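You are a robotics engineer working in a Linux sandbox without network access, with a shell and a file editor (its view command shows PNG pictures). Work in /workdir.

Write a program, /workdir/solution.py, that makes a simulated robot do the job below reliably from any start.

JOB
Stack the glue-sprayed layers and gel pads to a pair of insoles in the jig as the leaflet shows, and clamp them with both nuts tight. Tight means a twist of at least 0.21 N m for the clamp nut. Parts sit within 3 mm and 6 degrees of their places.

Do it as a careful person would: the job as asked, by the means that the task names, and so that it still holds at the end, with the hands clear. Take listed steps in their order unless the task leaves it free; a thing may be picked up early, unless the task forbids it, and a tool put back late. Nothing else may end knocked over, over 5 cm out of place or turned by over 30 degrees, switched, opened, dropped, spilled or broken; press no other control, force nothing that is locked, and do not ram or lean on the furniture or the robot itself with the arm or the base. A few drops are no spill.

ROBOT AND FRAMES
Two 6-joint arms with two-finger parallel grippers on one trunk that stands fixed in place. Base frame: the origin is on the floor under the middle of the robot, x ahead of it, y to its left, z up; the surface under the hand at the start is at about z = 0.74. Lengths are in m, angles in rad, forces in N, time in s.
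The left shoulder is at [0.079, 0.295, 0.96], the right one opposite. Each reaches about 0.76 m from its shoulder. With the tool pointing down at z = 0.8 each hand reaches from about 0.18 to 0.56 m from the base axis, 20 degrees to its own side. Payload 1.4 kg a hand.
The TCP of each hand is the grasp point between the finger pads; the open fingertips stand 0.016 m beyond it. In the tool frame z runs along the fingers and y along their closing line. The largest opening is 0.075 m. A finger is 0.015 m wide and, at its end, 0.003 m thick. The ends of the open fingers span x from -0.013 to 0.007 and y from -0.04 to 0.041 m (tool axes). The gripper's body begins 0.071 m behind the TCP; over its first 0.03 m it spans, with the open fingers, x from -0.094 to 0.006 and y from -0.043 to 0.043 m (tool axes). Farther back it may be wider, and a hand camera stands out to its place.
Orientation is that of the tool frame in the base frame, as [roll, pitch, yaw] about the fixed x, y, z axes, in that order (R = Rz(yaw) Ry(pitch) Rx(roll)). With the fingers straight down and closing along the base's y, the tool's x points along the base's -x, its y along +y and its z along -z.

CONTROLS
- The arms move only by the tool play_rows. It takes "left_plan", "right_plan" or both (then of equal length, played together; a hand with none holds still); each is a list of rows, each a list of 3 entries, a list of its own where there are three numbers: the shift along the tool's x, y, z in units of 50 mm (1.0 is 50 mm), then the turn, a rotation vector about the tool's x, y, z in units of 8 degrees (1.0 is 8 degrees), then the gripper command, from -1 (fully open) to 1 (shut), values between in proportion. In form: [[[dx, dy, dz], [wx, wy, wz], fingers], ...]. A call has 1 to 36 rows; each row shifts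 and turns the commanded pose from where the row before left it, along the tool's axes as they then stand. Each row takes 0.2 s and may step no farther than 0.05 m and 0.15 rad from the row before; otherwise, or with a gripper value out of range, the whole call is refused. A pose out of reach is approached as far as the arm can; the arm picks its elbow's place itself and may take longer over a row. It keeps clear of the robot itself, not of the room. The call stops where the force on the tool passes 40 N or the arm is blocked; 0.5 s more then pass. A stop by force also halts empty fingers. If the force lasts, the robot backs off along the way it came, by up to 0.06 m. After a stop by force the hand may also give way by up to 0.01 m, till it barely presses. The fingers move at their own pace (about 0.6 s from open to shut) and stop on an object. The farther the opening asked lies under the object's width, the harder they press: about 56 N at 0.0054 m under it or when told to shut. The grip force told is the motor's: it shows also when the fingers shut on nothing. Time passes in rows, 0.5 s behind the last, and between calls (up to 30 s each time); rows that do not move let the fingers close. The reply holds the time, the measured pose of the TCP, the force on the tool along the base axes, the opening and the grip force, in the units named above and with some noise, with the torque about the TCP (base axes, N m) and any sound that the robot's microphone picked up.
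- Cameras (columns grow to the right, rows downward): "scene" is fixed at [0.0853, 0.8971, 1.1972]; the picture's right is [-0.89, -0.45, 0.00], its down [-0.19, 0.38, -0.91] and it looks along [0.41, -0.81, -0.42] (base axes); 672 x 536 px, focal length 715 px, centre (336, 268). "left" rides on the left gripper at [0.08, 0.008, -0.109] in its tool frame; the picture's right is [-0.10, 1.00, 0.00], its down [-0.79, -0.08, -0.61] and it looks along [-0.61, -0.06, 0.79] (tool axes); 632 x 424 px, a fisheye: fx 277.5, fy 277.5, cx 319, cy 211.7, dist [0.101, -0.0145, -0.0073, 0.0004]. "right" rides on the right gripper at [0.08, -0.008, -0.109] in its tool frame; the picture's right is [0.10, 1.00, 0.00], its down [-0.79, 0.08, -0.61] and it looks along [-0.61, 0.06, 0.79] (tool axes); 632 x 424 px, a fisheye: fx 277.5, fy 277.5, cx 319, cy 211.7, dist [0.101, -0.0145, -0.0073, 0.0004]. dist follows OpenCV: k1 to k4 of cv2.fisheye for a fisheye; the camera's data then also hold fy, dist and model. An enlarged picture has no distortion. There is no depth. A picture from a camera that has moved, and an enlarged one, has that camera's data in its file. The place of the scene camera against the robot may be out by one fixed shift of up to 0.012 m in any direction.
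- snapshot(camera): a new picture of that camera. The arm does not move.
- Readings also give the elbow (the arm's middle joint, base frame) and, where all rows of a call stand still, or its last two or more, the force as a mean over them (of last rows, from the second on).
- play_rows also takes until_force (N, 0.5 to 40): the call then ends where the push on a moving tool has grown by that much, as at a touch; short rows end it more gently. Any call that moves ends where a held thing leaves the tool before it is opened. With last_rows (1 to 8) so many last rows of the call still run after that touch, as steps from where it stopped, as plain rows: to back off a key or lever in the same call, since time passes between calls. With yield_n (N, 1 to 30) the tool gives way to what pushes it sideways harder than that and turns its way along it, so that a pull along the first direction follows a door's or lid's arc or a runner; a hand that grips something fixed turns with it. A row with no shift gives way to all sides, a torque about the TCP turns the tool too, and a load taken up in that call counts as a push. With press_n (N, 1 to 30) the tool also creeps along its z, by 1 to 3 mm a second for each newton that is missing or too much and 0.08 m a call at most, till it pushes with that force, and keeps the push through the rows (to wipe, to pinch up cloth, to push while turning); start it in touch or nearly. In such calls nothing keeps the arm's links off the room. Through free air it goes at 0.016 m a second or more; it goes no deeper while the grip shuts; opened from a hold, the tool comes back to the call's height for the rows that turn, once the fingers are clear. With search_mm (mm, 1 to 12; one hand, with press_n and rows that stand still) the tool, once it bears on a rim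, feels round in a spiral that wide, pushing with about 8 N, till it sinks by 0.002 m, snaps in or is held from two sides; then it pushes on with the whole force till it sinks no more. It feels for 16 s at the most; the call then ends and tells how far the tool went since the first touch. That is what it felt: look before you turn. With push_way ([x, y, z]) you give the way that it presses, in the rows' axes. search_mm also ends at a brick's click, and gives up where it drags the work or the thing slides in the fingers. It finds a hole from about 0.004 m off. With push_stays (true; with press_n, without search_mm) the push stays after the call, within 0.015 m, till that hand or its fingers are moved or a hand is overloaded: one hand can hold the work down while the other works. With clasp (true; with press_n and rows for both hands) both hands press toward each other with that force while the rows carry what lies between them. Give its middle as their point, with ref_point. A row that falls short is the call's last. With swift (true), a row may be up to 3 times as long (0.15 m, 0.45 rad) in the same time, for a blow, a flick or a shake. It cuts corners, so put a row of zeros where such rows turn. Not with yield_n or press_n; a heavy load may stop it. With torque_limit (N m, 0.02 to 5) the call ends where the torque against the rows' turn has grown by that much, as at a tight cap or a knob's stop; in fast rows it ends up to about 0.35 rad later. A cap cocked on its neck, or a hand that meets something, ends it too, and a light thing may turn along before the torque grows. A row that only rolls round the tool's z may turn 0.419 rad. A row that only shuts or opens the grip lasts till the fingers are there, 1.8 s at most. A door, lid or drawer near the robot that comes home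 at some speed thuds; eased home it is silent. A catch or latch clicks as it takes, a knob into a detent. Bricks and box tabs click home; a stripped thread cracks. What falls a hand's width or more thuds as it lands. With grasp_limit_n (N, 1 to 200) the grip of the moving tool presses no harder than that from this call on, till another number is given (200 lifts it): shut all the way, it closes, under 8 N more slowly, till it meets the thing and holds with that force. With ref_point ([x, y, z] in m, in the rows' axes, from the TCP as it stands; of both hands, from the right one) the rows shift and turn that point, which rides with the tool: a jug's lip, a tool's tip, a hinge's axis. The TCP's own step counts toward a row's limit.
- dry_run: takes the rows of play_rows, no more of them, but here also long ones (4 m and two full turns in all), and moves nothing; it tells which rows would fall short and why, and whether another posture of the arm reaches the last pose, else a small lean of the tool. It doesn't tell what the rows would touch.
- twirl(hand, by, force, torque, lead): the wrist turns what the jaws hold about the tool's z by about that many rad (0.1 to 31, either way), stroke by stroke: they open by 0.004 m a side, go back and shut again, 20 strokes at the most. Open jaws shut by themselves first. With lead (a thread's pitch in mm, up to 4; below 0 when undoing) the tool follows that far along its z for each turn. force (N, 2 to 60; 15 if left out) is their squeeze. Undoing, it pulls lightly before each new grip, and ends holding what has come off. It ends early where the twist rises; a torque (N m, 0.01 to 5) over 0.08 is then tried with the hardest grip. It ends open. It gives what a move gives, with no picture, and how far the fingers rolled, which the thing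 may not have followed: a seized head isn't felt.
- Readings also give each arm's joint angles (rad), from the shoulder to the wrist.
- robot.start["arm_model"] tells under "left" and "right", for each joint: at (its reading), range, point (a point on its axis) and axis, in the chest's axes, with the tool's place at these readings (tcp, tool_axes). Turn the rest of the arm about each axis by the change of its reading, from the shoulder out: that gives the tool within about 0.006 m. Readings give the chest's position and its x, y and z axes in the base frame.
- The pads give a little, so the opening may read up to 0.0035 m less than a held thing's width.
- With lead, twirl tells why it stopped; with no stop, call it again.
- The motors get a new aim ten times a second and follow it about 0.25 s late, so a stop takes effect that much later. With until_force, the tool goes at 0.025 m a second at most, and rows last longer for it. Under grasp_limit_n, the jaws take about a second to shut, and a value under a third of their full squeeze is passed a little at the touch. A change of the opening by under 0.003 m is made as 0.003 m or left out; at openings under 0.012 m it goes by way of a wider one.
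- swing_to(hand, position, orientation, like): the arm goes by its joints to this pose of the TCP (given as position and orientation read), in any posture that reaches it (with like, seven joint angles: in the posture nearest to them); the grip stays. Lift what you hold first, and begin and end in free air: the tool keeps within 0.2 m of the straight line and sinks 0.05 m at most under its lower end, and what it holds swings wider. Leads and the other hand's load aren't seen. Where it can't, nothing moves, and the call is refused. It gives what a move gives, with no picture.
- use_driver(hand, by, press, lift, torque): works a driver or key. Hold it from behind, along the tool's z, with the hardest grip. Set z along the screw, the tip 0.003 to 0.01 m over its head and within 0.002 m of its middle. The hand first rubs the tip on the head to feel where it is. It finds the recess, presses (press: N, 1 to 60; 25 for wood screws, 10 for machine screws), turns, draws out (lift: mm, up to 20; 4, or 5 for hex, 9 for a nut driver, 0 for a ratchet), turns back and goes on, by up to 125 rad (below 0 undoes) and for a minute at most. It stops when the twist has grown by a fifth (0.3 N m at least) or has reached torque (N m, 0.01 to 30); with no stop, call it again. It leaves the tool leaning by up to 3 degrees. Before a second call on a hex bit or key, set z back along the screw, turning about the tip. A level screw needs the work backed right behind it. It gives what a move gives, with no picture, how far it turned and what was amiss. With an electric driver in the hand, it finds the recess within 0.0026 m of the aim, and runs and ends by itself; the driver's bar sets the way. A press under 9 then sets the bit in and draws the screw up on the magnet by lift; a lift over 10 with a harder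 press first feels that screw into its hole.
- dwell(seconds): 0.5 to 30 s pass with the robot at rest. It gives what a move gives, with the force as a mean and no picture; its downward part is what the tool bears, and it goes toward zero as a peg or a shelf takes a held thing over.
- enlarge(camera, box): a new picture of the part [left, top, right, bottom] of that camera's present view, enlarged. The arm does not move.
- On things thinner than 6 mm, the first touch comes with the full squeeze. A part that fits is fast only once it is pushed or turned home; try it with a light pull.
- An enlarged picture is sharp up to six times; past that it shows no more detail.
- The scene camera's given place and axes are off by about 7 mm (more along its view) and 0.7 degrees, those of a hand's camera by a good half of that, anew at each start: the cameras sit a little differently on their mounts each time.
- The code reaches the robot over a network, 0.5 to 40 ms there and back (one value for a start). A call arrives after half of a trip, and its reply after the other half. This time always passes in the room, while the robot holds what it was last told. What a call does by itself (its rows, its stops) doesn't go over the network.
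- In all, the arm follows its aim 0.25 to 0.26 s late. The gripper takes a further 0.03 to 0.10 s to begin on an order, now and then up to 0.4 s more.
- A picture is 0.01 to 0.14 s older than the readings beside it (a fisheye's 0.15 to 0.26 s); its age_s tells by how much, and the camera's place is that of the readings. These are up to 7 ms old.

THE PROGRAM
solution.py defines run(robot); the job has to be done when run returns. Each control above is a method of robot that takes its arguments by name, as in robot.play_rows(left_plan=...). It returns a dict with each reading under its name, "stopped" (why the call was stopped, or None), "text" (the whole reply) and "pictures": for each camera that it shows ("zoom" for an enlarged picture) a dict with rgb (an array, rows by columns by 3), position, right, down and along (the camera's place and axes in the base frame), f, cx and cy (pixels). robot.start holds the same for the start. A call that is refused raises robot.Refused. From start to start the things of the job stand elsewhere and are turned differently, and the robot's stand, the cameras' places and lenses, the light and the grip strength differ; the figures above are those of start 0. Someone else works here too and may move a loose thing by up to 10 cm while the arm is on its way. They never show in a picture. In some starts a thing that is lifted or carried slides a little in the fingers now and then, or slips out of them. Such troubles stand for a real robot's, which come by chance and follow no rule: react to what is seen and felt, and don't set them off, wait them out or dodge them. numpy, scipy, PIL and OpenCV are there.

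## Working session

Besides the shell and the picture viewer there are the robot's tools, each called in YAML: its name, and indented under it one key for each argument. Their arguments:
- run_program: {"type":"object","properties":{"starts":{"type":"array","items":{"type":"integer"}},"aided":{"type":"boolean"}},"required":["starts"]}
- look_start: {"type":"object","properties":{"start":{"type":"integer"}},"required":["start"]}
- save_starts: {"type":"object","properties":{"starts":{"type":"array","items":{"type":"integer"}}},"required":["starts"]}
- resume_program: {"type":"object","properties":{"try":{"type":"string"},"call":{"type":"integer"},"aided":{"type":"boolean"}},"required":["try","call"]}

Start 0 reads:
clock: 0.0
left_position: [0.3298, 0.219, 0.9572]
left_orientation: [3.133, 0.002, 3.133]
left_force: [-0.7, 0.2, -0.3]
left_moment: [0.01, -0.01, -0.03]
left_gripper_width: 0.075
left_grip_force: 0.1
left_joint angles: [0.258, 0.202, 0.0, 1.693, 1.248, 1.581, 0.251]
left_elbow: [0.13, 0.281, 1.2189]
right_position: [0.2809, -0.434, 0.9757]
right_orientation: [-3.136, -0.011, 3.131]
right_force: [0.0, -0.2, 0.0]
right_moment: [0.0, -0.01, -0.01]
right_gripper_width: 0.075
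right_grip_force: 0.1
right_joint angles: [-0.464, 0.101, 0.0, 1.738, 1.309, 1.581, -0.454]
right_elbow: [0.1019, -0.3212, 1.2231]
chest position: [0.0001, 0.0001, 0.96]
chest axes: [[1.0, 0.0, 0.0], [0.0, 1.0, 0.0], [0.0, 0.0, 1.0]]
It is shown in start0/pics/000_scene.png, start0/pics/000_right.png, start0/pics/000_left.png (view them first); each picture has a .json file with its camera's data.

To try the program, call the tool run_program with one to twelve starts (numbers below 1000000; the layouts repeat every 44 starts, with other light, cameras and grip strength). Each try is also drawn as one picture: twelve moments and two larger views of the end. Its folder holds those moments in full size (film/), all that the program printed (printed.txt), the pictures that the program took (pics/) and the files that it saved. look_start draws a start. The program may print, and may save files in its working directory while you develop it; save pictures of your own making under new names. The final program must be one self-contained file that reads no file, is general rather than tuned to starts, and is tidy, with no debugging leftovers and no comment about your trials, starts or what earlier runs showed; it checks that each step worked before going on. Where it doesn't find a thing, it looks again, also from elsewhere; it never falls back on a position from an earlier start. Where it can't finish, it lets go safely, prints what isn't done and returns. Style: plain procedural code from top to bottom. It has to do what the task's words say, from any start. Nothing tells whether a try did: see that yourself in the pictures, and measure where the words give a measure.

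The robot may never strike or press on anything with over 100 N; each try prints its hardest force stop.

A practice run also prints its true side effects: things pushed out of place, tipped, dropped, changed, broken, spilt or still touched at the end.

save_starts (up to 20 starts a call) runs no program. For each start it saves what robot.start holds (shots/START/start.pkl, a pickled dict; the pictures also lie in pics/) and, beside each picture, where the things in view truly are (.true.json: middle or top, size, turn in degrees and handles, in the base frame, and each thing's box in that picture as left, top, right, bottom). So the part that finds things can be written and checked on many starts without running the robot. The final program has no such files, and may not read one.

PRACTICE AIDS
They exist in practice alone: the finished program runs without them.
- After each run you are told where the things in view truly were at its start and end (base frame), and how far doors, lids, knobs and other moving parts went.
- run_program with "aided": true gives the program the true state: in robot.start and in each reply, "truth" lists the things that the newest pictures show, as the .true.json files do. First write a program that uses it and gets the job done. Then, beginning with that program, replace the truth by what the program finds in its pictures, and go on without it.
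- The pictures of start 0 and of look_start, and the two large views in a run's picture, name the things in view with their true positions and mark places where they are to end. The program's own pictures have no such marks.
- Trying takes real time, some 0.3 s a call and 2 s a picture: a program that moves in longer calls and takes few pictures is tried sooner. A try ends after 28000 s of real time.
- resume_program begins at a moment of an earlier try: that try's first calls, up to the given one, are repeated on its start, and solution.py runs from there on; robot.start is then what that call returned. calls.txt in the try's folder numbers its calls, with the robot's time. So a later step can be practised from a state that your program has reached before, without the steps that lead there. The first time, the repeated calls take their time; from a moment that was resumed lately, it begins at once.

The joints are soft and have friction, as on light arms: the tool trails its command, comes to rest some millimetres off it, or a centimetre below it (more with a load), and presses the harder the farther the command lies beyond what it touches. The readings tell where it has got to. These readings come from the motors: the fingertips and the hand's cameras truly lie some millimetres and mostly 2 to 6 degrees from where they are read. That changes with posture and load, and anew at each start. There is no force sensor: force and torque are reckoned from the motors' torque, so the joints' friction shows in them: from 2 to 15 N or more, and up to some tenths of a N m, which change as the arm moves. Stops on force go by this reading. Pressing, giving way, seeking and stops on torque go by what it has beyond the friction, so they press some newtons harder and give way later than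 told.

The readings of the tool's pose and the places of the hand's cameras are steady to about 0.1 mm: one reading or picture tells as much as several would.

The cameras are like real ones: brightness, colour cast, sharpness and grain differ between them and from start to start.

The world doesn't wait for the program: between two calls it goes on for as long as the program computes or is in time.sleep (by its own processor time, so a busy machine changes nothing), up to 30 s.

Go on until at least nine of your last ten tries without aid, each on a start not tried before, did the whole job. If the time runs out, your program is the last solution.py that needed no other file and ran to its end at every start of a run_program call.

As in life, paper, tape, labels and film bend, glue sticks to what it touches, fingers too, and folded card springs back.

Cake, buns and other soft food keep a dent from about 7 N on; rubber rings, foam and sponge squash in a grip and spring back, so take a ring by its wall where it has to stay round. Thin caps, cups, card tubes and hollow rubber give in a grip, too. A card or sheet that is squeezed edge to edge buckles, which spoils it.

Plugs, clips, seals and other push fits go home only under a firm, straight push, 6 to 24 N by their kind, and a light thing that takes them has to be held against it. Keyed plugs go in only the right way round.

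```bash
cd /workdir; ls -laR . | head -50; cat start0/pics/*.json; nproc; free -g
```

```text
.:
total 16
drwxr-xr-x  4 agent agent 4096 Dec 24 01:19 .
drwxr-xr-x 22 root  root  4096 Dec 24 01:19 ..
drwxr-xr-x  2 agent agent 4096 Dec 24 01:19 pics
drwxr-xr-x  3 agent agent 4096 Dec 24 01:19 start0

./pics:
total 8
drwxr-xr-x 2 agent agent 4096 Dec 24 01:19 .
drwxr-xr-x 4 agent agent 4096 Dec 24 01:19 ..

./start0:
total 12
drwxr-xr-x 3 agent agent 4096 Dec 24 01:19 .
drwxr-xr-x 4 agent agent 4096 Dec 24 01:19 ..
drwxr-xr-x 2 agent agent 4096 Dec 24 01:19 pics

./start0/pics:
total 1292
drwxr-xr-x 2 agent agent   4096 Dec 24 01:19 .
drwxr-xr-x 3 agent agent   4096 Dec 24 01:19 ..
-rw-r--r-- 1 agent agent    275 Jan  1  1970 000_left.json
-rw-r--r-- 1 agent agent 406128 Jan  1  1970 000_left.png
-rw-r--r-- 1 agent agent    276 Jan  1  1970 000_right.json
-rw-r--r-- 1 agent agent 398379 Jan  1  1970 000_right.png
-rw-r--r-- 1 agent agent    199 Jan  1  1970 000_scene.json
-rw-r--r-- 1 agent agent 487676 Jan  1  1970 000_scene.png
{"position": [0.2496, 0.2271, 1.0665], "right": [0.1056, 0.9944, 0.0104], "down": [0.7841, -0.0897, 0.6141], "along": [0.6116, -0.0567, -0.7892], "f": 277.5, "cx": 319.0, "cy": 211.7, "fy": 277.5, "dist": [0.101, -0.0145, -0.0073, 0.0004], "model": "fisheye", "age_s": 0.209}{"position": [0.2017, -0.4407, 1.0859], "right": [-0.0873, 0.9961, -0.0043], "down": [0.7938, 0.0722, 0.6037], "along": [0.6018, 0.0493, -0.7972], "f": 277.5, "cx": 319.0, "cy": 211.7, "fy": 277.5, "dist": [0.101, -0.0145, -0.0073, 0.0004], "model": "fisheye", "age_s": 0.183}{"position": [0.0853, 0.8971, 1.1972], "right": [-0.8917, -0.4527, 0.0], "down": [-0.1922, 0.3785, -0.9054], "along": [0.4099, -0.8073, -0.4245], "f": 714.7, "cx": 336.0, "cy": 268.0, "age_s": 0.113}2
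               total        used        free      shared  buff/cache   available
Mem:               3           0           3           0           0           3
Swap:              0           0           0
```

View /workdir/start0/pics/000_scene.png

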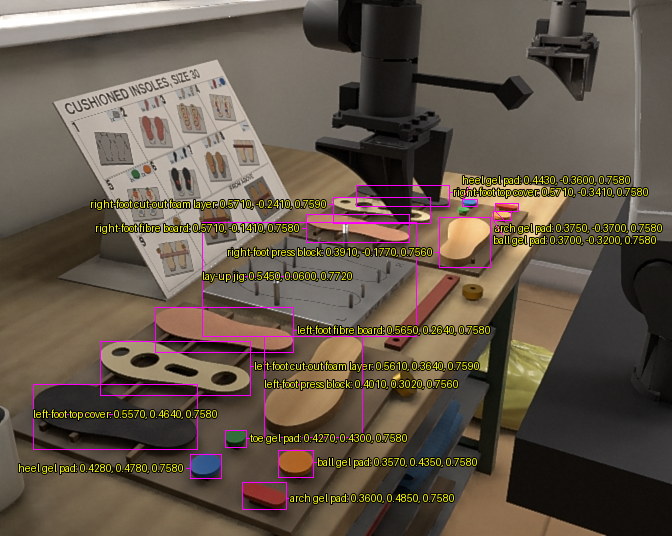

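View /workdir/start0/pics/000_right.png

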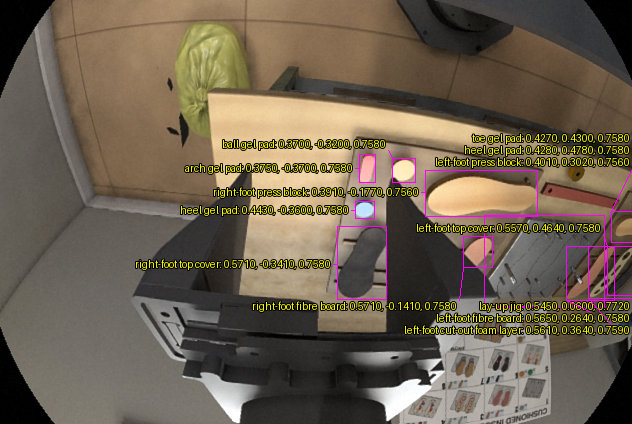

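View /workdir/start0/pics/000_left.png

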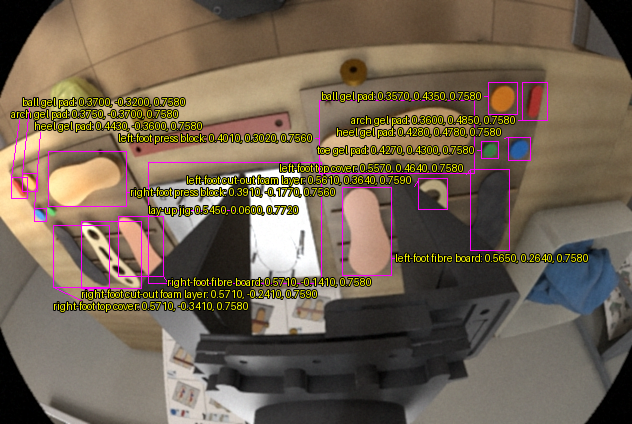

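save_starts:
  starts: [0,1,2,3,4,5,6,7,8,9,10,11,12,13,14,15,16,17,18,19]

```text
shots/0: start.pkl, pics/000_scene.true.json, pics/000_right.true.json, pics/000_left.true.json
shots/1: start.pkl, pics/000_scene.true.json, pics/000_right.true.json, pics/000_left.true.json
shots/2: start.pkl, pics/000_scene.true.json, pics/000_right.true.json, pics/000_left.true.json
shots/3: start.pkl, pics/000_scene.true.json, pics/000_right.true.json, pics/000_left.true.json
shots/4: start.pkl, pics/000_scene.true.json, pics/000_right.true.json, pics/000_left.true.json
shots/5: start.pkl, pics/000_scene.true.json, pics/000_right.true.json, pics/000_left.true.json
shots/6: start.pkl, pics/000_scene.true.json, pics/000_right.true.json, pics/000_left.true.json
shots/7: start.pkl, pics/000_scene.true.json, pics/000_right.true.json, pics/000_left.true.json
shots/8: start.pkl, pics/000_scene.true.json, pics/000_right.true.json, pics/000_left.true.json
shots/9: start.pkl, pics/000_scene.true.json, pics/000_right.true.json, pics/000_left.true.json
shots/10: start.pkl, pics/000_scene.true.json, pics/000_right.true.json, pics/000_left.true.json
shots/11: start.pkl, pics/000_scene.true.json, pics/000_right.true.json, pics/000_left.true.json
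shots/12: start.pkl, pics/000_scene.true.json, pics/000_right.true.json, pics/000_left.true.json
shots/13: start.pkl, pics/000_scene.true.json, pics/000_right.true.json, pics/000_left.true.json
shots/14: start.pkl, pics/000_scene.true.json, pics/000_right.true.json, pics/000_left.true.json
shots/15: start.pkl, pics/000_scene.true.json, pics/000_right.true.json, pics/000_left.true.json
shots/16: start.pkl, pics/000_scene.true.json, pics/000_right.true.json, pics/000_left.true.json
shots/17: start.pkl, pics/000_scene.true.json, pics/000_right.true.json, pics/000_left.true.json
shots/18: start.pkl, pics/000_scene.true.json, pics/000_right.true.json, pics/000_left.true.json
shots/19: start.pkl, pics/000_scene.true.json, pics/000_right.true.json, pics/000_left.true.json
```

look_start:
  start: 1

```text
clock: 0.0
left_position: [0.301, 0.1437, 1.0169]
left_orientation: [-3.136, -0.005, 3.134]
left_force: [0.5, 0.3, 0.5]
left_moment: [0.04, 0.0, -0.01]
left_gripper_width: 0.0749
left_grip_force: 0.1
left_joint angles: [0.499, 0.216, 0.0, 1.44, 1.489, 1.562, 0.49]
left_elbow: [0.127, 0.263, 1.2179]
right_position: [0.2645, -0.4583, 0.9553]
right_orientation: [-3.141, -0.018, 3.131]
right_force: [0.1, 0.0, -0.7]
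right_moment: [-0.02, 0.0, 0.0]
right_gripper_width: 0.0749
right_grip_force: 0.1
right_joint angles: [-0.562, 0.105, 0.0, 1.817, 1.236, 1.58, -0.552]
right_elbow: [0.1, -0.325, 1.2231]
chest position: [-0.0001, 0.0001, 0.9602]
chest axes: [[1.0, -0.0004, 0.0], [0.0004, 1.0, 0.0], [0.0, 0.0, 1.0]]
pictures: runs/002_start1/pics/000_scene.png, runs/002_start1/pics/000_right.png, runs/002_start1/pics/000_left.png
```

```bash
cd /workdir; python3 -c "
import json
for c in ['scene','left','right']:
    d=json.load(open(f'shots/0/pics/000_{c}.true.json'))
    print(c,type(d))
    for t in (d if isinstance(d,list) else d.items()): print(t)
import pickle
s=pickle.load(open('shots/0/start.pkl','rb'))
for k,v in s.items():
    if k!='pictures': print(k,':',v)
print(s['pictures']['left'].keys())
"; python3 -V; python3 -c "import cv2,scipy,numpy;print(cv2.__version__,scipy.__version__,numpy.__version__)"; pip list 2>/dev/null
```

```text
scene <class 'dict'>
('time_s', 0.0)
('things', [{'name': 'lay-up jig', 'centre': [0.545, 0.06, 0.772], 'size': [0.236, 0.23, 0.064], 'yaw': -90.0, 'tilt': 0, 'foot_top_z': [0.74, 0.803], 'box': [202, 222, 416, 336]}, {'name': 'left-foot fibre board', 'centre': [0.565, 0.264, 0.758], 'size': [0.07, 0.192, 0.003], 'yaw': -88.0, 'tilt': 0, 'foot_top_z': [0.757, 0.76], 'box': [155, 307, 293, 352]}, {'name': 'left-foot cut-out foam layer', 'centre': [0.561, 0.364, 0.759], 'size': [0.07, 0.192, 0.005], 'yaw': -88.0, 'tilt': 0, 'foot_top_z': [0.757, 0.762], 'box': [100, 341, 250, 395]}, {'name': 'left-foot top cover', 'centre': [0.557, 0.464, 0.758], 'size': [0.07, 0.192, 0.003], 'yaw': -88.0, 'tilt': 0, 'foot_top_z': [0.757, 0.76], 'box': [33, 384, 197, 449]}, {'name': 'left-foot press block', 'centre': [0.401, 0.302, 0.756], 'size': [0.07, 0.192, 0.014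], 'yaw': 2.0, 'tilt': 0, 'foot_top_z': [0.749, 0.763], 'box': [264, 336, 362, 437]}, {'name': 'heel gel pad', 'centre': [0.428, 0.478, 0.758], 'size': [0.028, 0.028, 0.005], 'yaw': -88.0, 'tilt': 0, 'foot_top_z': [0.756, 0.761], 'box': [190, 454, 221, 478]}, {'name': 'arch gel pad', 'centre': [0.36, 0.485, 0.758], 'size': [0.016, 0.042, 0.005], 'yaw': -88.0, 'tilt': 0, 'foot_top_z': [0.756, 0.761], 'box': [242, 482, 286, 509]}, {'name': 'ball gel pad', 'centre': [0.357, 0.435, 0.758], 'size': [0.032, 0.032, 0.005], 'yaw': -88.0, 'tilt': 0, 'foot_top_z': [0.756, 0.761], 'box': [278, 450, 313, 477]}, {'name': 'toe gel pad', 'centre': [0.427, 0.43, 0.758], 'size': [0.02, 0.02, 0.005], 'yaw': -88.0, 'tilt': 0, 'foot_top_z': [0.756, 0.761], 'box': [225, 430, 246, 447]}, {'name': 'right-foot fibre board', 'centre': [0.571, -0.141, 0.758], 'size': [0.07, 0.192, 0.003], 'yaw': -90.0, 'tilt': 0, 'foot_top_z': [0.757, 0.76], 'box': [306, 214, 409, 242]}, {'name': 'right-foot cut-out foam layer', 'centre': [0.571, -0.241, 0.759], 'size': [0.07, 0.192, 0.005], 'yaw': -90.0, 'tilt': 0, 'foot_top_z': [0.757, 0.762], 'box': [333, 197, 430, 223]}, {'name': 'right-foot top cover', 'centre': [0.571, -0.341, 0.758], 'size': [0.07, 0.192, 0.003], 'yaw': -90.0, 'tilt': 0, 'foot_top_z': [0.757, 0.76], 'box': [356, 185, 449, 206]}, {'name': 'right-foot press block', 'centre': [0.391, -0.177, 0.756], 'size': [0.07, 0.192, 0.014], 'yaw': -170.0, 'tilt': 0, 'foot_top_z': [0.749, 0.763], 'box': [439, 217, 490, 267]}, {'name': 'heel gel pad', 'centre': [0.443, -0.36, 0.758], 'size': [0.028, 0.028, 0.005], 'yaw': -90.0, 'tilt': 0, 'foot_top_z': [0.756, 0.761], 'box': [462, 199, 477, 206]}, {'name': 'arch gel pad', 'centre': [0.375, -0.37, 0.758], 'size': [0.016, 0.042, 0.005], 'yaw': -90.0, 'tilt':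 0, 'foot_top_z': [0.756, 0.761], 'box': [495, 203, 518, 211]}, {'name': 'ball gel pad', 'centre': [0.37, -0.32, 0.758], 'size': [0.032, 0.032, 0.005], 'yaw': -90.0, 'tilt': 0, 'foot_top_z': [0.756, 0.761], 'box': [493, 211, 511, 220]}])
left <class 'dict'>
('time_s', 0.0)
('things', [{'name': 'lay-up jig', 'centre': [0.545, 0.06, 0.772], 'size': [0.236, 0.23, 0.064], 'yaw': -90.0, 'tilt': 0, 'foot_top_z': [0.74, 0.803], 'box': [148, 162, 321, 283]}, {'name': 'left-foot fibre board', 'centre': [0.565, 0.264, 0.758], 'size': [0.07, 0.192, 0.003], 'yaw': -88.0, 'tilt': 0, 'foot_top_z': [0.757, 0.76], 'box': [342, 187, 391, 275]}, {'name': 'left-foot cut-out foam layer', 'centre': [0.561, 0.364, 0.759], 'size': [0.07, 0.192, 0.005], 'yaw': -88.0, 'tilt': 0, 'foot_top_z': [0.757, 0.762], 'box': [418, 178, 447, 209]}, {'name': 'left-foot top cover', 'centre': [0.557, 0.464, 0.758], 'size': [0.07, 0.192, 0.003], 'yaw': -88.0, 'tilt': 0, 'foot_top_z': [0.757, 0.76], 'box': [470, 169, 509, 250]}, {'name': 'left-foot press block', 'centre': [0.401, 0.302, 0.756], 'size': [0.07, 0.192, 0.014], 'yaw': 2.0, 'tilt': 0, 'foot_top_z': [0.749, 0.763], 'box': [319, 100, 474, 173]}, {'name': 'heel gel pad', 'centre': [0.428, 0.478, 0.758], 'size': [0.028, 0.028, 0.005], 'yaw': -88.0, 'tilt': 0, 'foot_top_z': [0.756, 0.761], 'box': [508, 137, 530, 160]}, {'name': 'arch gel pad', 'centre': [0.36, 0.485, 0.758], 'size': [0.016, 0.042, 0.005], 'yaw': -88.0, 'tilt': 0, 'foot_top_z': [0.756, 0.761], 'box': [522, 82, 547, 120]}, {'name': 'ball gel pad', 'centre': [0.357, 0.435, 0.758], 'size': [0.032, 0.032, 0.005], 'yaw': -88.0, 'tilt': 0, 'foot_top_z': [0.756, 0.761], 'box': [488, 82, 517, 114]}, {'name': 'toe gel pad', 'centre': [0.427, 0.43, 0.758], 'size': [0.02, 0.02, 0.005], 'yaw': -88.0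, 'tilt': 0, 'foot_top_z': [0.756, 0.761], 'box': [481, 141, 498, 158]}, {'name': 'right-foot fibre board', 'centre': [0.571, -0.141, 0.758], 'size': [0.07, 0.192, 0.003], 'yaw': -90.0, 'tilt': 0, 'foot_top_z': [0.757, 0.76], 'box': [118, 216, 163, 276]}, {'name': 'right-foot cut-out foam layer', 'centre': [0.571, -0.241, 0.759], 'size': [0.07, 0.192, 0.005], 'yaw': -90.0, 'tilt': 0, 'foot_top_z': [0.757, 0.762], 'box': [81, 221, 141, 288]}, {'name': 'right-foot top cover', 'centre': [0.571, -0.341, 0.758], 'size': [0.07, 0.192, 0.003], 'yaw': -90.0, 'tilt': 0, 'foot_top_z': [0.757, 0.76], 'box': [53, 225, 109, 287]}, {'name': 'right-foot press block', 'centre': [0.391, -0.177, 0.756], 'size': [0.07, 0.192, 0.014], 'yaw': -170.0, 'tilt': 0, 'foot_top_z': [0.749, 0.763], 'box': [48, 151, 126, 206]}, {'name': 'heel gel pad', 'centre': [0.443, -0.36, 0.758], 'size': [0.028, 0.028, 0.005], 'yaw': -90.0, 'tilt': 0, 'foot_top_z': [0.756, 0.761], 'box': [34, 208, 46, 221]}, {'name': 'arch gel pad', 'centre': [0.375, -0.37, 0.758], 'size': [0.016, 0.042, 0.005], 'yaw': -90.0, 'tilt': 0, 'foot_top_z': [0.756, 0.761], 'box': [11, 177, 27, 198]}, {'name': 'ball gel pad', 'centre': [0.37, -0.32, 0.758], 'size': [0.032, 0.032, 0.005], 'yaw': -90.0, 'tilt': 0, 'foot_top_z': [0.756, 0.761], 'box': [22, 173, 37, 191]}])
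right <class 'dict'>
('time_s', 0.0)
('things', [{'name': 'lay-up jig', 'centre': [0.545, 0.06, 0.772], 'size': [0.236, 0.23, 0.064], 'yaw': -90.0, 'tilt': 0, 'foot_top_z': [0.74, 0.803], 'box': [484, 215, 604, 307]}, {'name': 'left-foot fibre board', 'centre': [0.565, 0.264, 0.758], 'size': [0.07, 0.192, 0.003], 'yaw': -88.0, 'tilt': 0, 'foot_top_z': [0.757, 0.76], 'box': [566, 246, 614, 300]}, {'name': 'left-foot cut-out foam layer', 'centre': [0.561, 0.364, 0.759], 'size': [0.07, 0.192, 0.005], 'yaw': -88.0, 'tilt': 0, 'foot_top_z': [0.757, 0.762], 'box': [588, 246, 634, 298]}, {'name': 'left-foot top cover', 'centre': [0.557, 0.464, 0.758], 'size': [0.07, 0.192, 0.003], 'yaw': -88.0, 'tilt': 0, 'foot_top_z': [0.757, 0.76], 'box': [607, 246, 650, 295]}, {'name': 'left-foot press block', 'centre': [0.401, 0.302, 0.756], 'size': [0.07, 0.192, 0.014], 'yaw': 2.0, 'tilt': 0, 'foot_top_z': [0.749, 0.763], 'box': [611, 211, 658, 242]}, {'name': 'heel gel pad', 'centre': [0.428, 0.478, 0.758], 'size': [0.028, 0.028, 0.005], 'yaw': -88.0, 'tilt': 0, 'foot_top_z': [0.756, 0.761], 'box': [654, 233, 662, 243]}, {'name': 'arch gel pad', 'centre': [0.36, 0.485, 0.758], 'size': [0.016, 0.042, 0.005], 'yaw': -88.0, 'tilt': 0, 'foot_top_z': [0.756, 0.761]}, {'name': 'ball gel pad', 'centre': [0.357, 0.435, 0.758], 'size': [0.032, 0.032, 0.005], 'yaw': -88.0, 'tilt': 0, 'foot_top_z': [0.756, 0.761]}, {'name': 'toe gel pad', 'centre': [0.427, 0.43, 0.758], 'size': [0.02, 0.02, 0.005], 'yaw': -88.0, 'tilt': 0, 'foot_top_z': [0.756, 0.761], 'box': [649, 232, 655, 241]}, {'name': 'right-foot fibre board', 'centre': [0.571, -0.141, 0.758], 'size': [0.07, 0.192, 0.003], 'yaw': -90.0, 'tilt': 0, 'foot_top_z': [0.757, 0.76], 'box': [463, 236, 492, 267]}, {'name': 'right-foot cut-out foam layer',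 'centre': [0.571, -0.241, 0.759], 'size': [0.07, 0.192, 0.005], 'yaw': -90.0, 'tilt': 0, 'foot_top_z': [0.757, 0.762]}, {'name': 'right-foot top cover', 'centre': [0.571, -0.341, 0.758], 'size': [0.07, 0.192, 0.003], 'yaw': -90.0, 'tilt': 0, 'foot_top_z': [0.757, 0.76], 'box': [337, 226, 386, 299]}, {'name': 'right-foot press block', 'centre': [0.391, -0.177, 0.756], 'size': [0.07, 0.192, 0.014], 'yaw': -170.0, 'tilt': 0, 'foot_top_z': [0.749, 0.763], 'box': [425, 170, 537, 216]}, {'name': 'heel gel pad', 'centre': [0.443, -0.36, 0.758], 'size': [0.028, 0.028, 0.005], 'yaw': -90.0, 'tilt': 0, 'foot_top_z': [0.756, 0.761], 'box': [355, 201, 374, 218]}, {'name': 'arch gel pad', 'centre': [0.375, -0.37, 0.758], 'size': [0.016, 0.042, 0.005], 'yaw': -90.0, 'tilt': 0, 'foot_top_z': [0.756, 0.761], 'box': [359, 154, 375, 182]}, {'name': 'ball gel pad', 'centre': [0.37, -0.32, 0.758], 'size': [0.032, 0.032, 0.005], 'yaw': -90.0, 'tilt': 0, 'foot_top_z': [0.756, 0.761], 'box': [392, 158, 415, 182]}])
stopped : None
text : clock: 0.0
left_position: [0.3298, 0.219, 0.9572]
left_orientation: [3.133, 0.002, 3.133]
left_force: [-0.7, 0.2, -0.3]
left_moment: [0.01, -0.01, -0.03]
left_gripper_width: 0.075
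left_grip_force: 0.1
left_joint angles: [0.258, 0.202, 0.0, 1.693, 1.248, 1.581, 0.251]
left_elbow: [0.13, 0.281, 1.2189]
right_position: [0.2809, -0.434, 0.9757]
right_orientation: [-3.136, -0.011, 3.131]
right_force: [0.0, -0.2, 0.0]
right_moment: [0.0, -0.01, -0.01]
right_gripper_width: 0.075
right_grip_force: 0.1
right_joint angles: [-0.464, 0.101, 0.0, 1.738, 1.309, 1.581, -0.454]
right_elbow: [0.1019, -0.3212, 1.2231]
chest position: [0.0001, 0.0001, 0.96]
chest axes: [[1.0, 0.0, 0.0], [0.0, 1.0, 0.0], [0.0, 0.0, 1.0]]
clock : 0.0
left_position : [0.3298, 0.219, 0.9572]
left_orientation : [3.133, 0.002, 3.133]
left_force : [-0.7, 0.2, -0.3]
left_moment : [0.01, -0.01, -0.03]
left_gripper_width : 0.075
left_grip_force : 0.1
left_joint angles : [0.258, 0.202, 0.0, 1.693, 1.248, 1.581, 0.251]
left_elbow : [0.13, 0.281, 1.2189]
right_position : [0.2809, -0.434, 0.9757]
right_orientation : [-3.136, -0.011, 3.131]
right_force : [0.0, -0.2, 0.0]
right_moment : [0.0, -0.01, -0.01]
right_gripper_width : 0.075
right_grip_force : 0.1
right_joint angles : [-0.464, 0.101, 0.0, 1.738, 1.309, 1.581, -0.454]
right_elbow : [0.1019, -0.3212, 1.2231]
chest position : [0.0001, 0.0001, 0.96]
chest axes : [[1.0, 0.0, 0.0], [0.0, 1.0, 0.0], [0.0, 0.0, 1.0]]
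arm_model : {'left': {'at': [0.25848, 0.20176, 0.0, 1.69262, 1.24721, 1.58057, 0.25063], 'range': [[-2.58309, 3.01942], [-1.53589, 2.05949], [0.0, 0.0], [0.03491, 3.05433], [-1.53589, 1.53589], [0.03491, 3.10669], [-2.05949, 2.05949]], 'point': [[0.06, 0.3, -0.0409], [0.0793, 0.2949, 0.0], [0.0793, 0.2949, 0.0], [0.1305, 0.2813, 0.2586], [0.3735, 0.2171, 0.2376], [0.4117, 0.207, 0.1636], [0.3736, 0.2175, 0.1283]], 'axis': [[0.0, 0.0, -1.0], [0.2556, 0.9668, 0.0], [0.0, 0.0, 0.0], [0.2556, 0.9668, 0.0], [0.2556, 0.9668, 0.0], [0.9668, -0.2556, 0.0], [-0.0025, -0.0095, 1.0]], 'slides': [False, False, False, False, False, False, False], 'tcp': [0.3299, 0.219, -0.0028], 'tool_axes': [[-1.0, 0.0079, -0.0024], [0.0079, 0.9999, 0.0095], [0.0025, 0.0095, -1.0]]}, 'right': {'at': [-0.46426, 0.10158, 0.0, 1.73782, 1.30952, 1.58109, -0.45431], 'range': [[-2.58309, 3.01942], [-1.53589, 2.05949], [0.0, 0.0], [0.03491, 3.05433], [-1.53589, 1.53589], [0.03491, 3.10669], [-2.05949, 2.05949]], 'point': [[0.06, -0.3, -0.0409], [0.0779, -0.3089, 0.0], [0.0779, -0.3089, 0.0], [0.1018, -0.3209, 0.2626], [0.3273, -0.4338, 0.2555], [0.3621, -0.4513, 0.1812], [0.3264, -0.4338, 0.1462]], 'axis': [[0.0, 0.0, 1.0], [0.4477, 0.8942, 0.0], [0.0, 0.0, 0.0], [0.4477, 0.8942, 0.0], [0.4477, 0.8942, 0.0], [-0.8942, 0.4477, 0.0072], [-0.0111, -0.006, -0.9999]], 'slides': [False, False, False, False, False, False, False], 'tcp': [0.281, -0.4341, 0.0157], 'tool_axes': [[-0.9999, 0.0099, 0.011], [0.0098, 0.9999, -0.0061], [-0.0111, -0.006, -0.9999]]}}
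dict_keys(['position', 'right', 'down', 'along', 'f', 'cx', 'cy', 'fy', 'dist', 'model', 'age_s', 'rgb'])
Python 3.13.15
4.12.0 1.16.1 2.3.5
```

View /workdir/runs/002_start1/pics/000_scene.png

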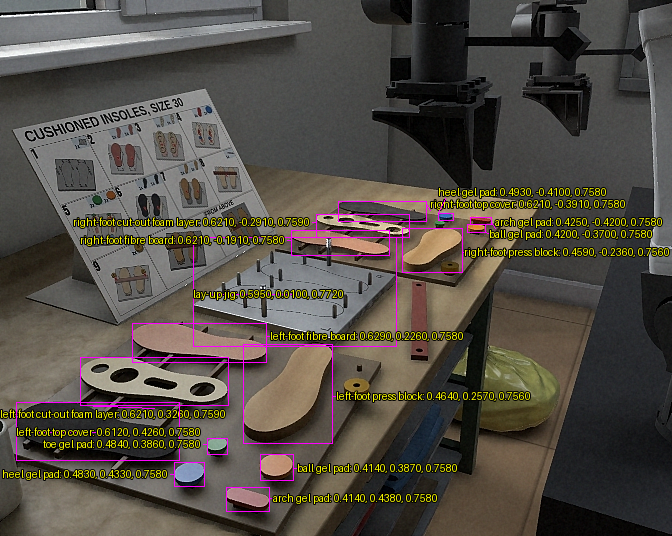

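```bash
cd /workdir; cat > solution.py <<'E'
def run(robot):
    print(robot.start.get('truth'))
    for box in ([50,55,295,310],[60,80,180,190],[140,70,260,180],[90,150,210,260],[160,130,280,240],[120,200,240,310],[195,210,425,345],[380,260,500,410],[180,410,330,520],[20,290,310,460]):
        r=robot.enlarge(camera='scene',box=box)
    print(r['text'])
    print({k:v for k,v in r['pictures']['zoom'].items() if k!='rgb'}, r['pictures']['zoom']['rgb'].shape)
    r=robot.enlarge(camera='left',box=[120,40,380,240])
    print({k:v for k,v in r['pictures']['zoom'].items() if k!='rgb'}, r['pictures']['zoom']['rgb'].shape)
    print(r['text'])
    print([x for x in dir(robot) if not x.startswith('_')])
E
python3 - <<'E'
from PIL import Image
for c in ['scene','left','right']:
    ims=[Image.open(f'/workdir/shots/{i}/pics/000_{c}.png') for i in range(12)]
    w,h=ims[0].size
    M=Image.new('RGB',(w*3,h*4))
    for i,m in enumerate(ims): M.paste(m,((i%3)*w,(i//3)*h))
    M.save(f'/workdir/pics/m_{c}.png')
E
```

```text
(no output)
```

run_program:
  starts: [0]
  aided: true

```text
start 0: the program ran to its end; ended at 0 s after 11 calls; force stops 0; side effects: none; picture: runs/003_start0/film.png
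truly, at the start (base frame, m): lay-up jig middle [0.545, 0.06, 0.772], turned -90.0 degrees; left-foot fibre board middle [0.565, 0.264, 0.758], turned -88.0 degrees; left-foot cut-out foam layer middle [0.561, 0.364, 0.759], turned -88.0 degrees; left-foot top cover middle [0.557, 0.464, 0.758], turned -88.0 degrees; left-foot press block middle [0.401, 0.302, 0.756], turned 2.0 degrees; heel gel pad middle [0.428, 0.478, 0.758], turned -88.0 degrees; arch gel pad middle [0.36, 0.485, 0.758], turned -88.0 degrees; ball gel pad middle [0.357, 0.435, 0.758], turned -88.0 degrees; toe gel pad middle [0.427, 0.43, 0.758], turned -88.0 degrees; right-foot fibre board middle [0.571, -0.141, 0.758], turned -90.0 degrees; right-foot cut-out foam layer middle [0.571, -0.241, 0.759], turned -90.0 degrees; right-foot top cover middle [0.571, -0.341, 0.758], turned -90.0 degrees; right-foot press block middle [0.391, -0.177, 0.756], turned -170.0 degrees; heel gel pad middle [0.443, -0.36, 0.758], turned -90.0 degrees; arch gel pad middle [0.375, -0.37, 0.758], turned -90.0 degrees; ball gel pad middle [0.37, -0.32, 0.758], turned -90.0 degrees
truly, at the end (base frame, m): lay-up jig middle [0.545, 0.06, 0.772], turned -90.0 degrees; left-foot fibre board middle [0.565, 0.264, 0.758], turned -88.0 degrees; left-foot cut-out foam layer middle [0.561, 0.364, 0.759], turned -88.0 degrees; left-foot top cover middle [0.557, 0.464, 0.758], turned -88.0 degrees; left-foot press block middle [0.401, 0.302, 0.756], turned 2.0 degrees; heel gel pad middle [0.428, 0.478, 0.758], turned -88.0 degrees; arch gel pad middle [0.36, 0.485, 0.758], turned -88.0 degrees; ball gel pad middle [0.357, 0.435, 0.758], turned -88.0 degrees; toe gel pad middle [0.427, 0.43, 0.758], turned -88.0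 degrees; right-foot fibre board middle [0.571, -0.141, 0.758], turned -90.0 degrees; right-foot cut-out foam layer middle [0.571, -0.241, 0.759], turned -90.0 degrees; right-foot top cover middle [0.571, -0.341, 0.758], turned -90.0 degrees; right-foot press block middle [0.391, -0.177, 0.756], turned -170.0 degrees; heel gel pad middle [0.443, -0.36, 0.758], turned -90.0 degrees; arch gel pad middle [0.375, -0.37, 0.758], turned -90.0 degrees; ball gel pad middle [0.37, -0.32, 0.758], turned -90.0 degrees
: [0.557, 0.464, 0.758], 'size': [0.07, 0.192, 0.003], 'yaw': -88.0, 'tilt': 0, 'foot_top_z': [0.757, 0.76]}, {'name': 'left-foot press block', 'centre': [0.401, 0.302, 0.756], 'size': [0.07, 0.192, 0.014], 'yaw': 2.0, 'tilt': 0, 'foot_top_z': [0.749, 0.763]}, {'name': 'heel gel pad', 'centre': [0.428, 0.478, 0.758], 'size': [0.028, 0.028, 0.005], 'yaw': -88.0, 'tilt': 0, 'foot_top_z': [0.756, 0.761]}, {'name': 'arch gel pad', 'centre': [0.36, 0.485, 0.758], 'size': [0.016, 0.042, 0.005], 'yaw': -88.0, 'tilt': 0, 'foot_top_z': [0.756, 0.761]}, {'name': 'ball gel pad', 'centre': [0.357, 0.435, 0.758], 'size': [0.032, 0.032, 0.005], 'yaw': -88.0, 'tilt': 0, 'foot_top_z': [0.756, 0.761]}, {'name': 'toe gel pad', 'centre': [0.427, 0.43, 0.758], 'size': [0.02, 0.02, 0.005], 'yaw': -88.0, 'tilt': 0, 'foot_top_z': [0.756, 0.761]}, {'name': 'right-foot fibre board', 'centre': [0.571, -0.141, 0.758], 'size': [0.07, 0.192, 0.003], 'yaw': -90.0, 'tilt': 0, 'foot_top_z': [0.757, 0.76]}, {'name': 'right-foot cut-out foam layer', 'centre': [0.571, -0.241, 0.759], 'size': [0.07, 0.192, 0.005], 'yaw': -90.0, 'tilt': 0, 'foot_top_z': [0.757, 0.762]}, {'name': 'right-foot top cover', 'centre': [0.571, -0.341, 0.758], 'size': [0.07, 0.192, 0.003], 'yaw': -90.0, 'tilt': 0, 'foot_top_z':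 [0.757, 0.76]}, {'name': 'right-foot press block', 'centre': [0.391, -0.177, 0.756], 'size': [0.07, 0.192, 0.014], 'yaw': -170.0, 'tilt': 0, 'foot_top_z': [0.749, 0.763]}, {'name': 'heel gel pad', 'centre': [0.443, -0.36, 0.758], 'size': [0.028, 0.028, 0.005], 'yaw': -90.0, 'tilt': 0, 'foot_top_z': [0.756, 0.761]}, {'name': 'arch gel pad', 'centre': [0.375, -0.37, 0.758], 'size': [0.016, 0.042, 0.005], 'yaw': -90.0, 'tilt': 0, 'foot_top_z': [0.756, 0.761]}, {'name': 'ball gel pad', 'centre': [0.37, -0.32, 0.758], 'size': [0.032, 0.032, 0.005], 'yaw': -90.0, 'tilt': 0, 'foot_top_z': [0.756, 0.761]}]
2.32 times; it has an f, cx and cy of its own
{'position': array([0.0853, 0.8971, 1.1972]), 'right': array([-0.8917, -0.4527,  0.    ]), 'down': array([-0.1922,  0.3785, -0.9054]), 'along': array([ 0.4099, -0.8073, -0.4245]), 'f': 1656.2, 'cx': 732.2, 'cy': 20.1, 'age_s': 0.116} (536, 672, 3)
{'position': array([0.2496, 0.2272, 1.0664]), 'right': array([0.1052, 0.9944, 0.0106]), 'down': array([ 0.784 , -0.0895,  0.6142]), 'along': array([ 0.6118, -0.0563, -0.7891]), 'f': 537.7, 'cx': 500.0, 'cy': 500.1, 'age_s': 0.208} (632, 632, 3)
1.94 times; it has an f, cx and cy of its own
['Refused', 'start']
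```

View /workdir/pics/m_scene.png

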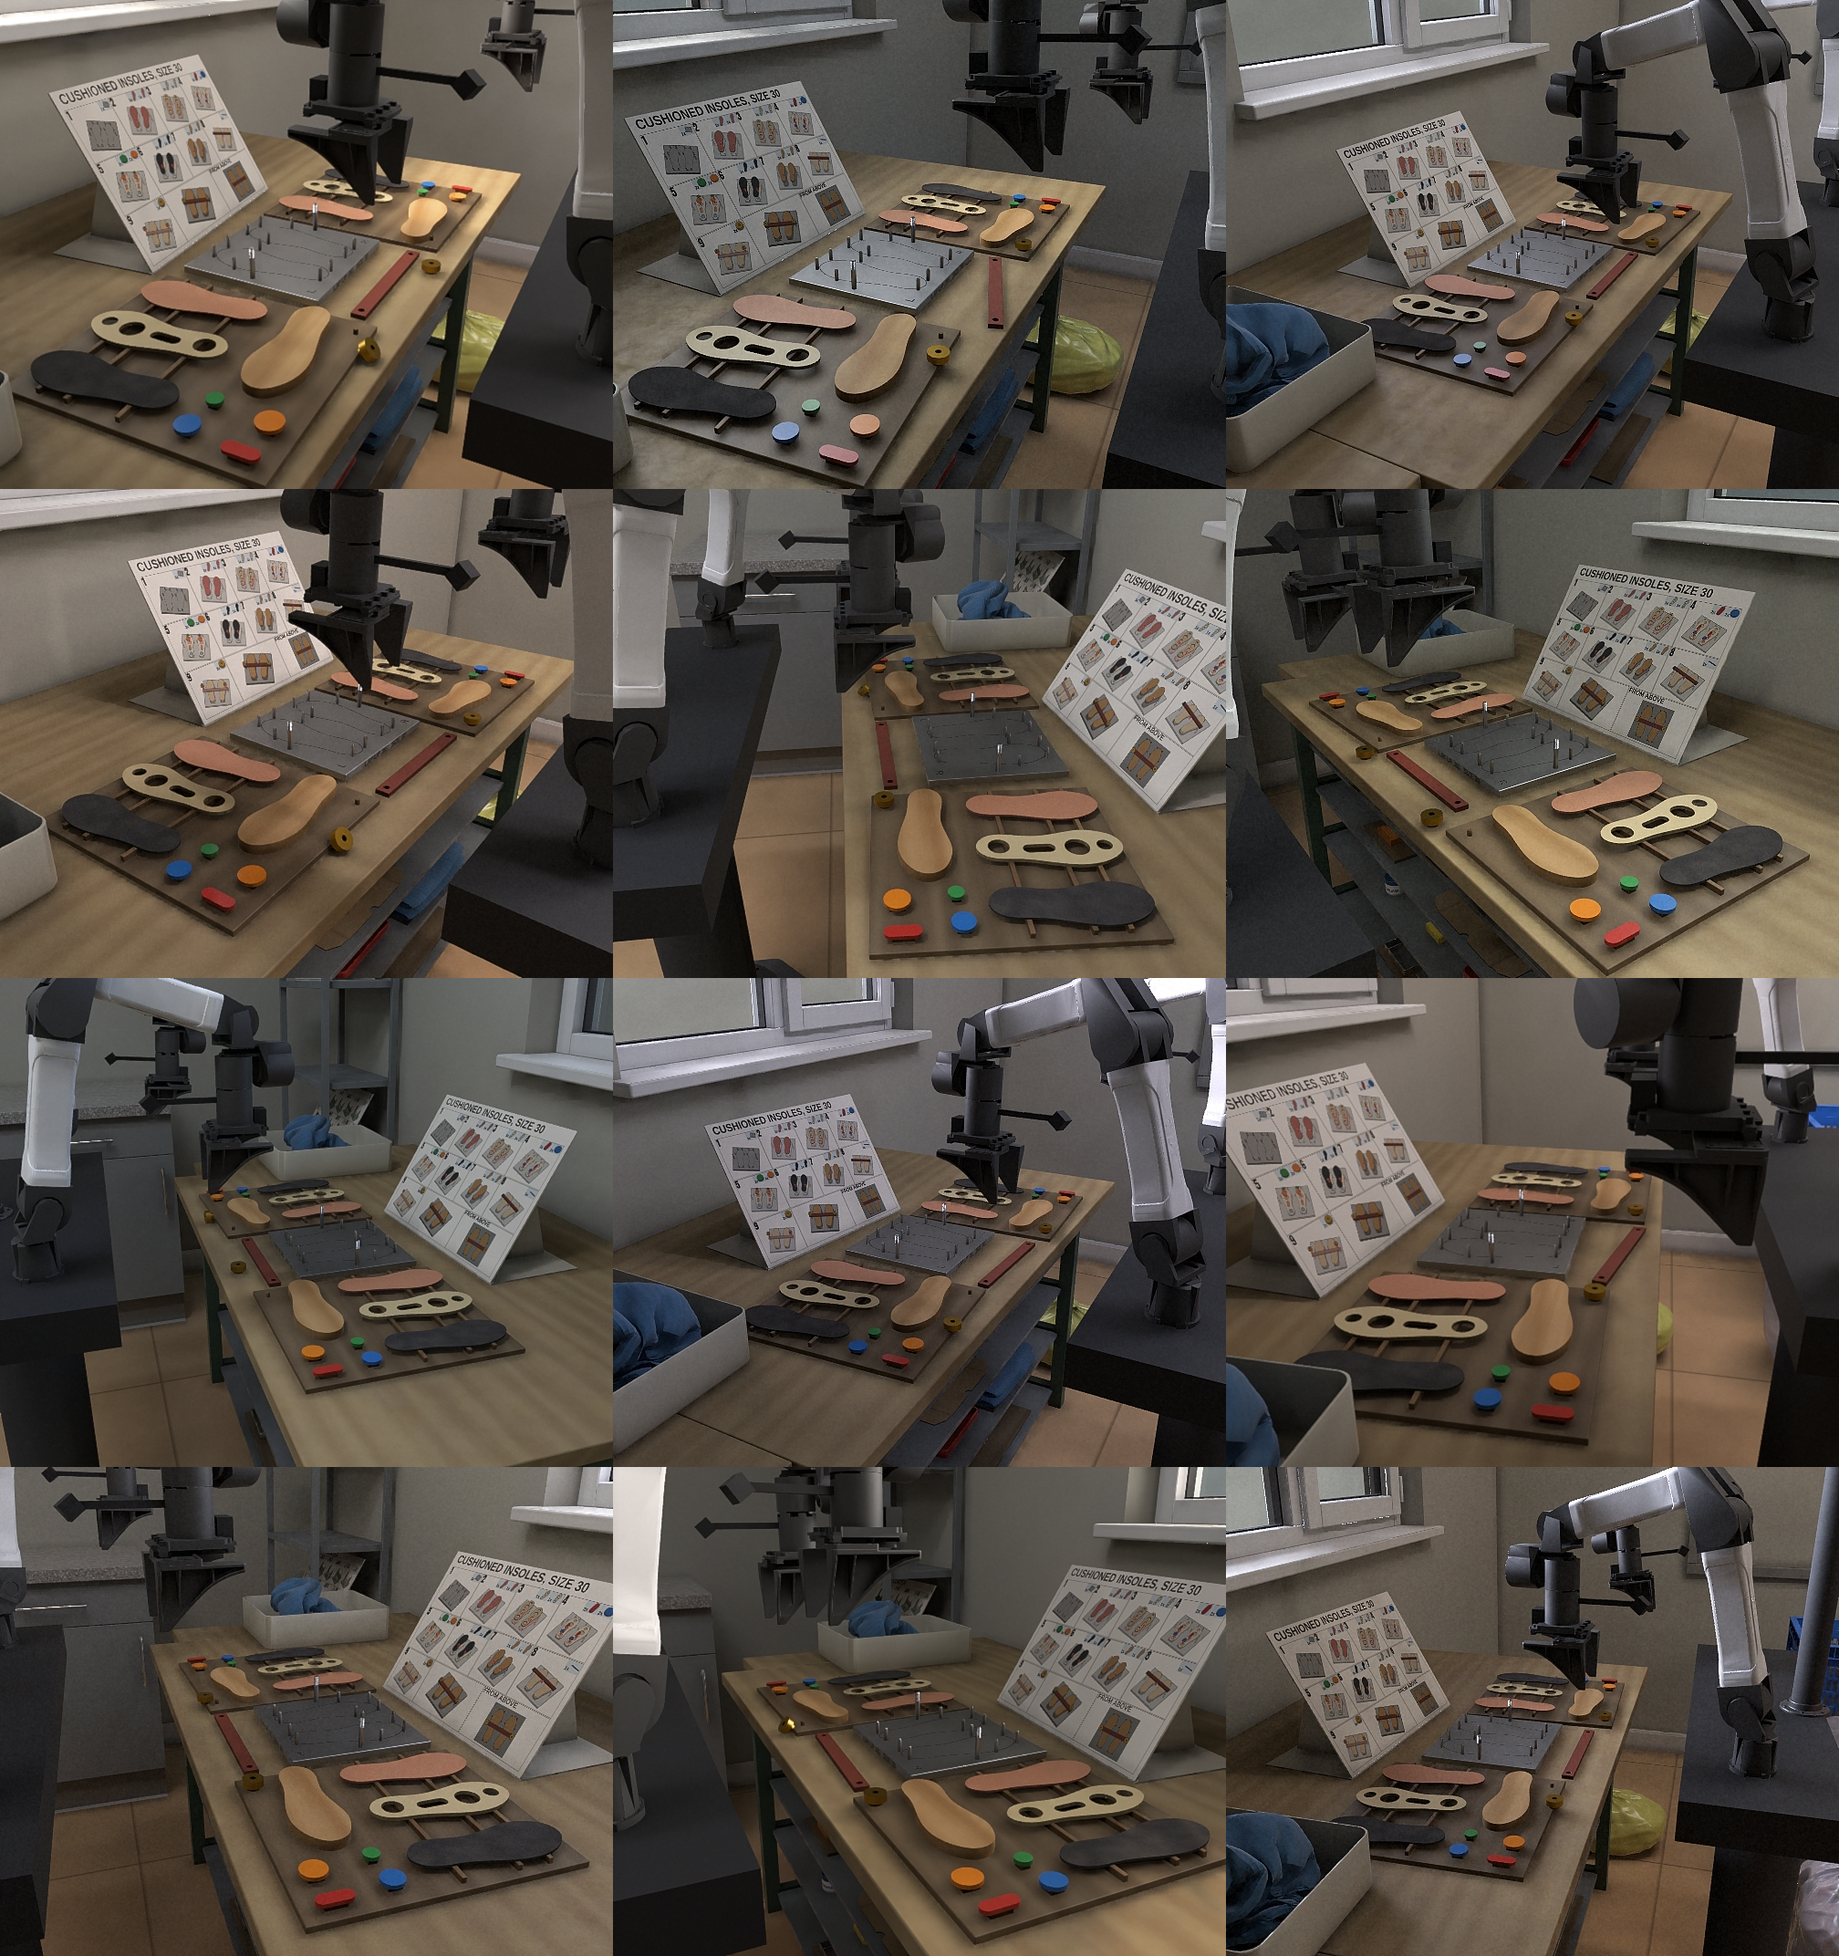

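```bash
cd /workdir; ls runs/003_start0 runs/003_start0/*; cat runs/003_start0/calls.txt; cat > mont.py <<'E'
import sys
from PIL import Image
def mont(out,files,cols=2,scale=1.0):
    ims=[Image.open(f).convert('RGB') for f in files]
    ims=[m.resize((int(m.width*scale),int(m.height*scale)),Image.LANCZOS) for m in ims]
    w=max(m.width for m in ims);h=max(m.height for m in ims)
    M=Image.new('RGB',(w*cols,h*((len(ims)+cols-1)//cols)))
    for i,m in enumerate(ims): M.paste(m,((i%cols)*w,(i//cols)*h))
    M.save(out)
if __name__=='__main__':
    mont(sys.argv[1],sys.argv[4:],int(sys.argv[2]),float(sys.argv[3]))
E
python3 mont.py pics/a.png 3 1 $(ls runs/003_start0/pics/*zoom*.png | head -6);python3 mont.py pics/b.png 3 1 $(ls runs/003_start0/pics/*zoom*.png | tail -5)
```

```text
runs/003_start0/calls.txt
runs/003_start0/film.png
runs/003_start0/printed.txt
runs/003_start0/solution.py

runs/003_start0:
calls.txt
film
film.png
pics
printed.txt
solution.py

runs/003_start0/film:
00_0s.png
01_0s.png
02_0s.png
03_0s.png
04_0s.png
05_0s.png
06_0s.png
07_0s.png
08_0s.png
09_0s.png
10_0s.png
11_0s.png

runs/003_start0/pics:
000_left.json
000_left.png
000_right.json
000_right.png
000_scene.json
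000_scene.png
001_zoom.json
001_zoom.png
002_zoom.json
002_zoom.png
003_zoom.json
003_zoom.png
004_zoom.json
004_zoom.png
005_zoom.json
005_zoom.png
006_zoom.json
006_zoom.png
007_zoom.json
007_zoom.png
008_zoom.json
008_zoom.png
009_zoom.json
009_zoom.png
010_zoom.json
010_zoom.png
011_zoom.json
011_zoom.png
1 0.1 s enlarge
2 0.1 s enlarge
3 0.1 s enlarge
4 0.2 s enlarge
5 0.2 s enlarge
6 0.2 s enlarge
7 0.3 s enlarge
8 0.3 s enlarge
9 0.3 s enlarge
10 0.4 s enlarge
11 0.4 s enlarge
```

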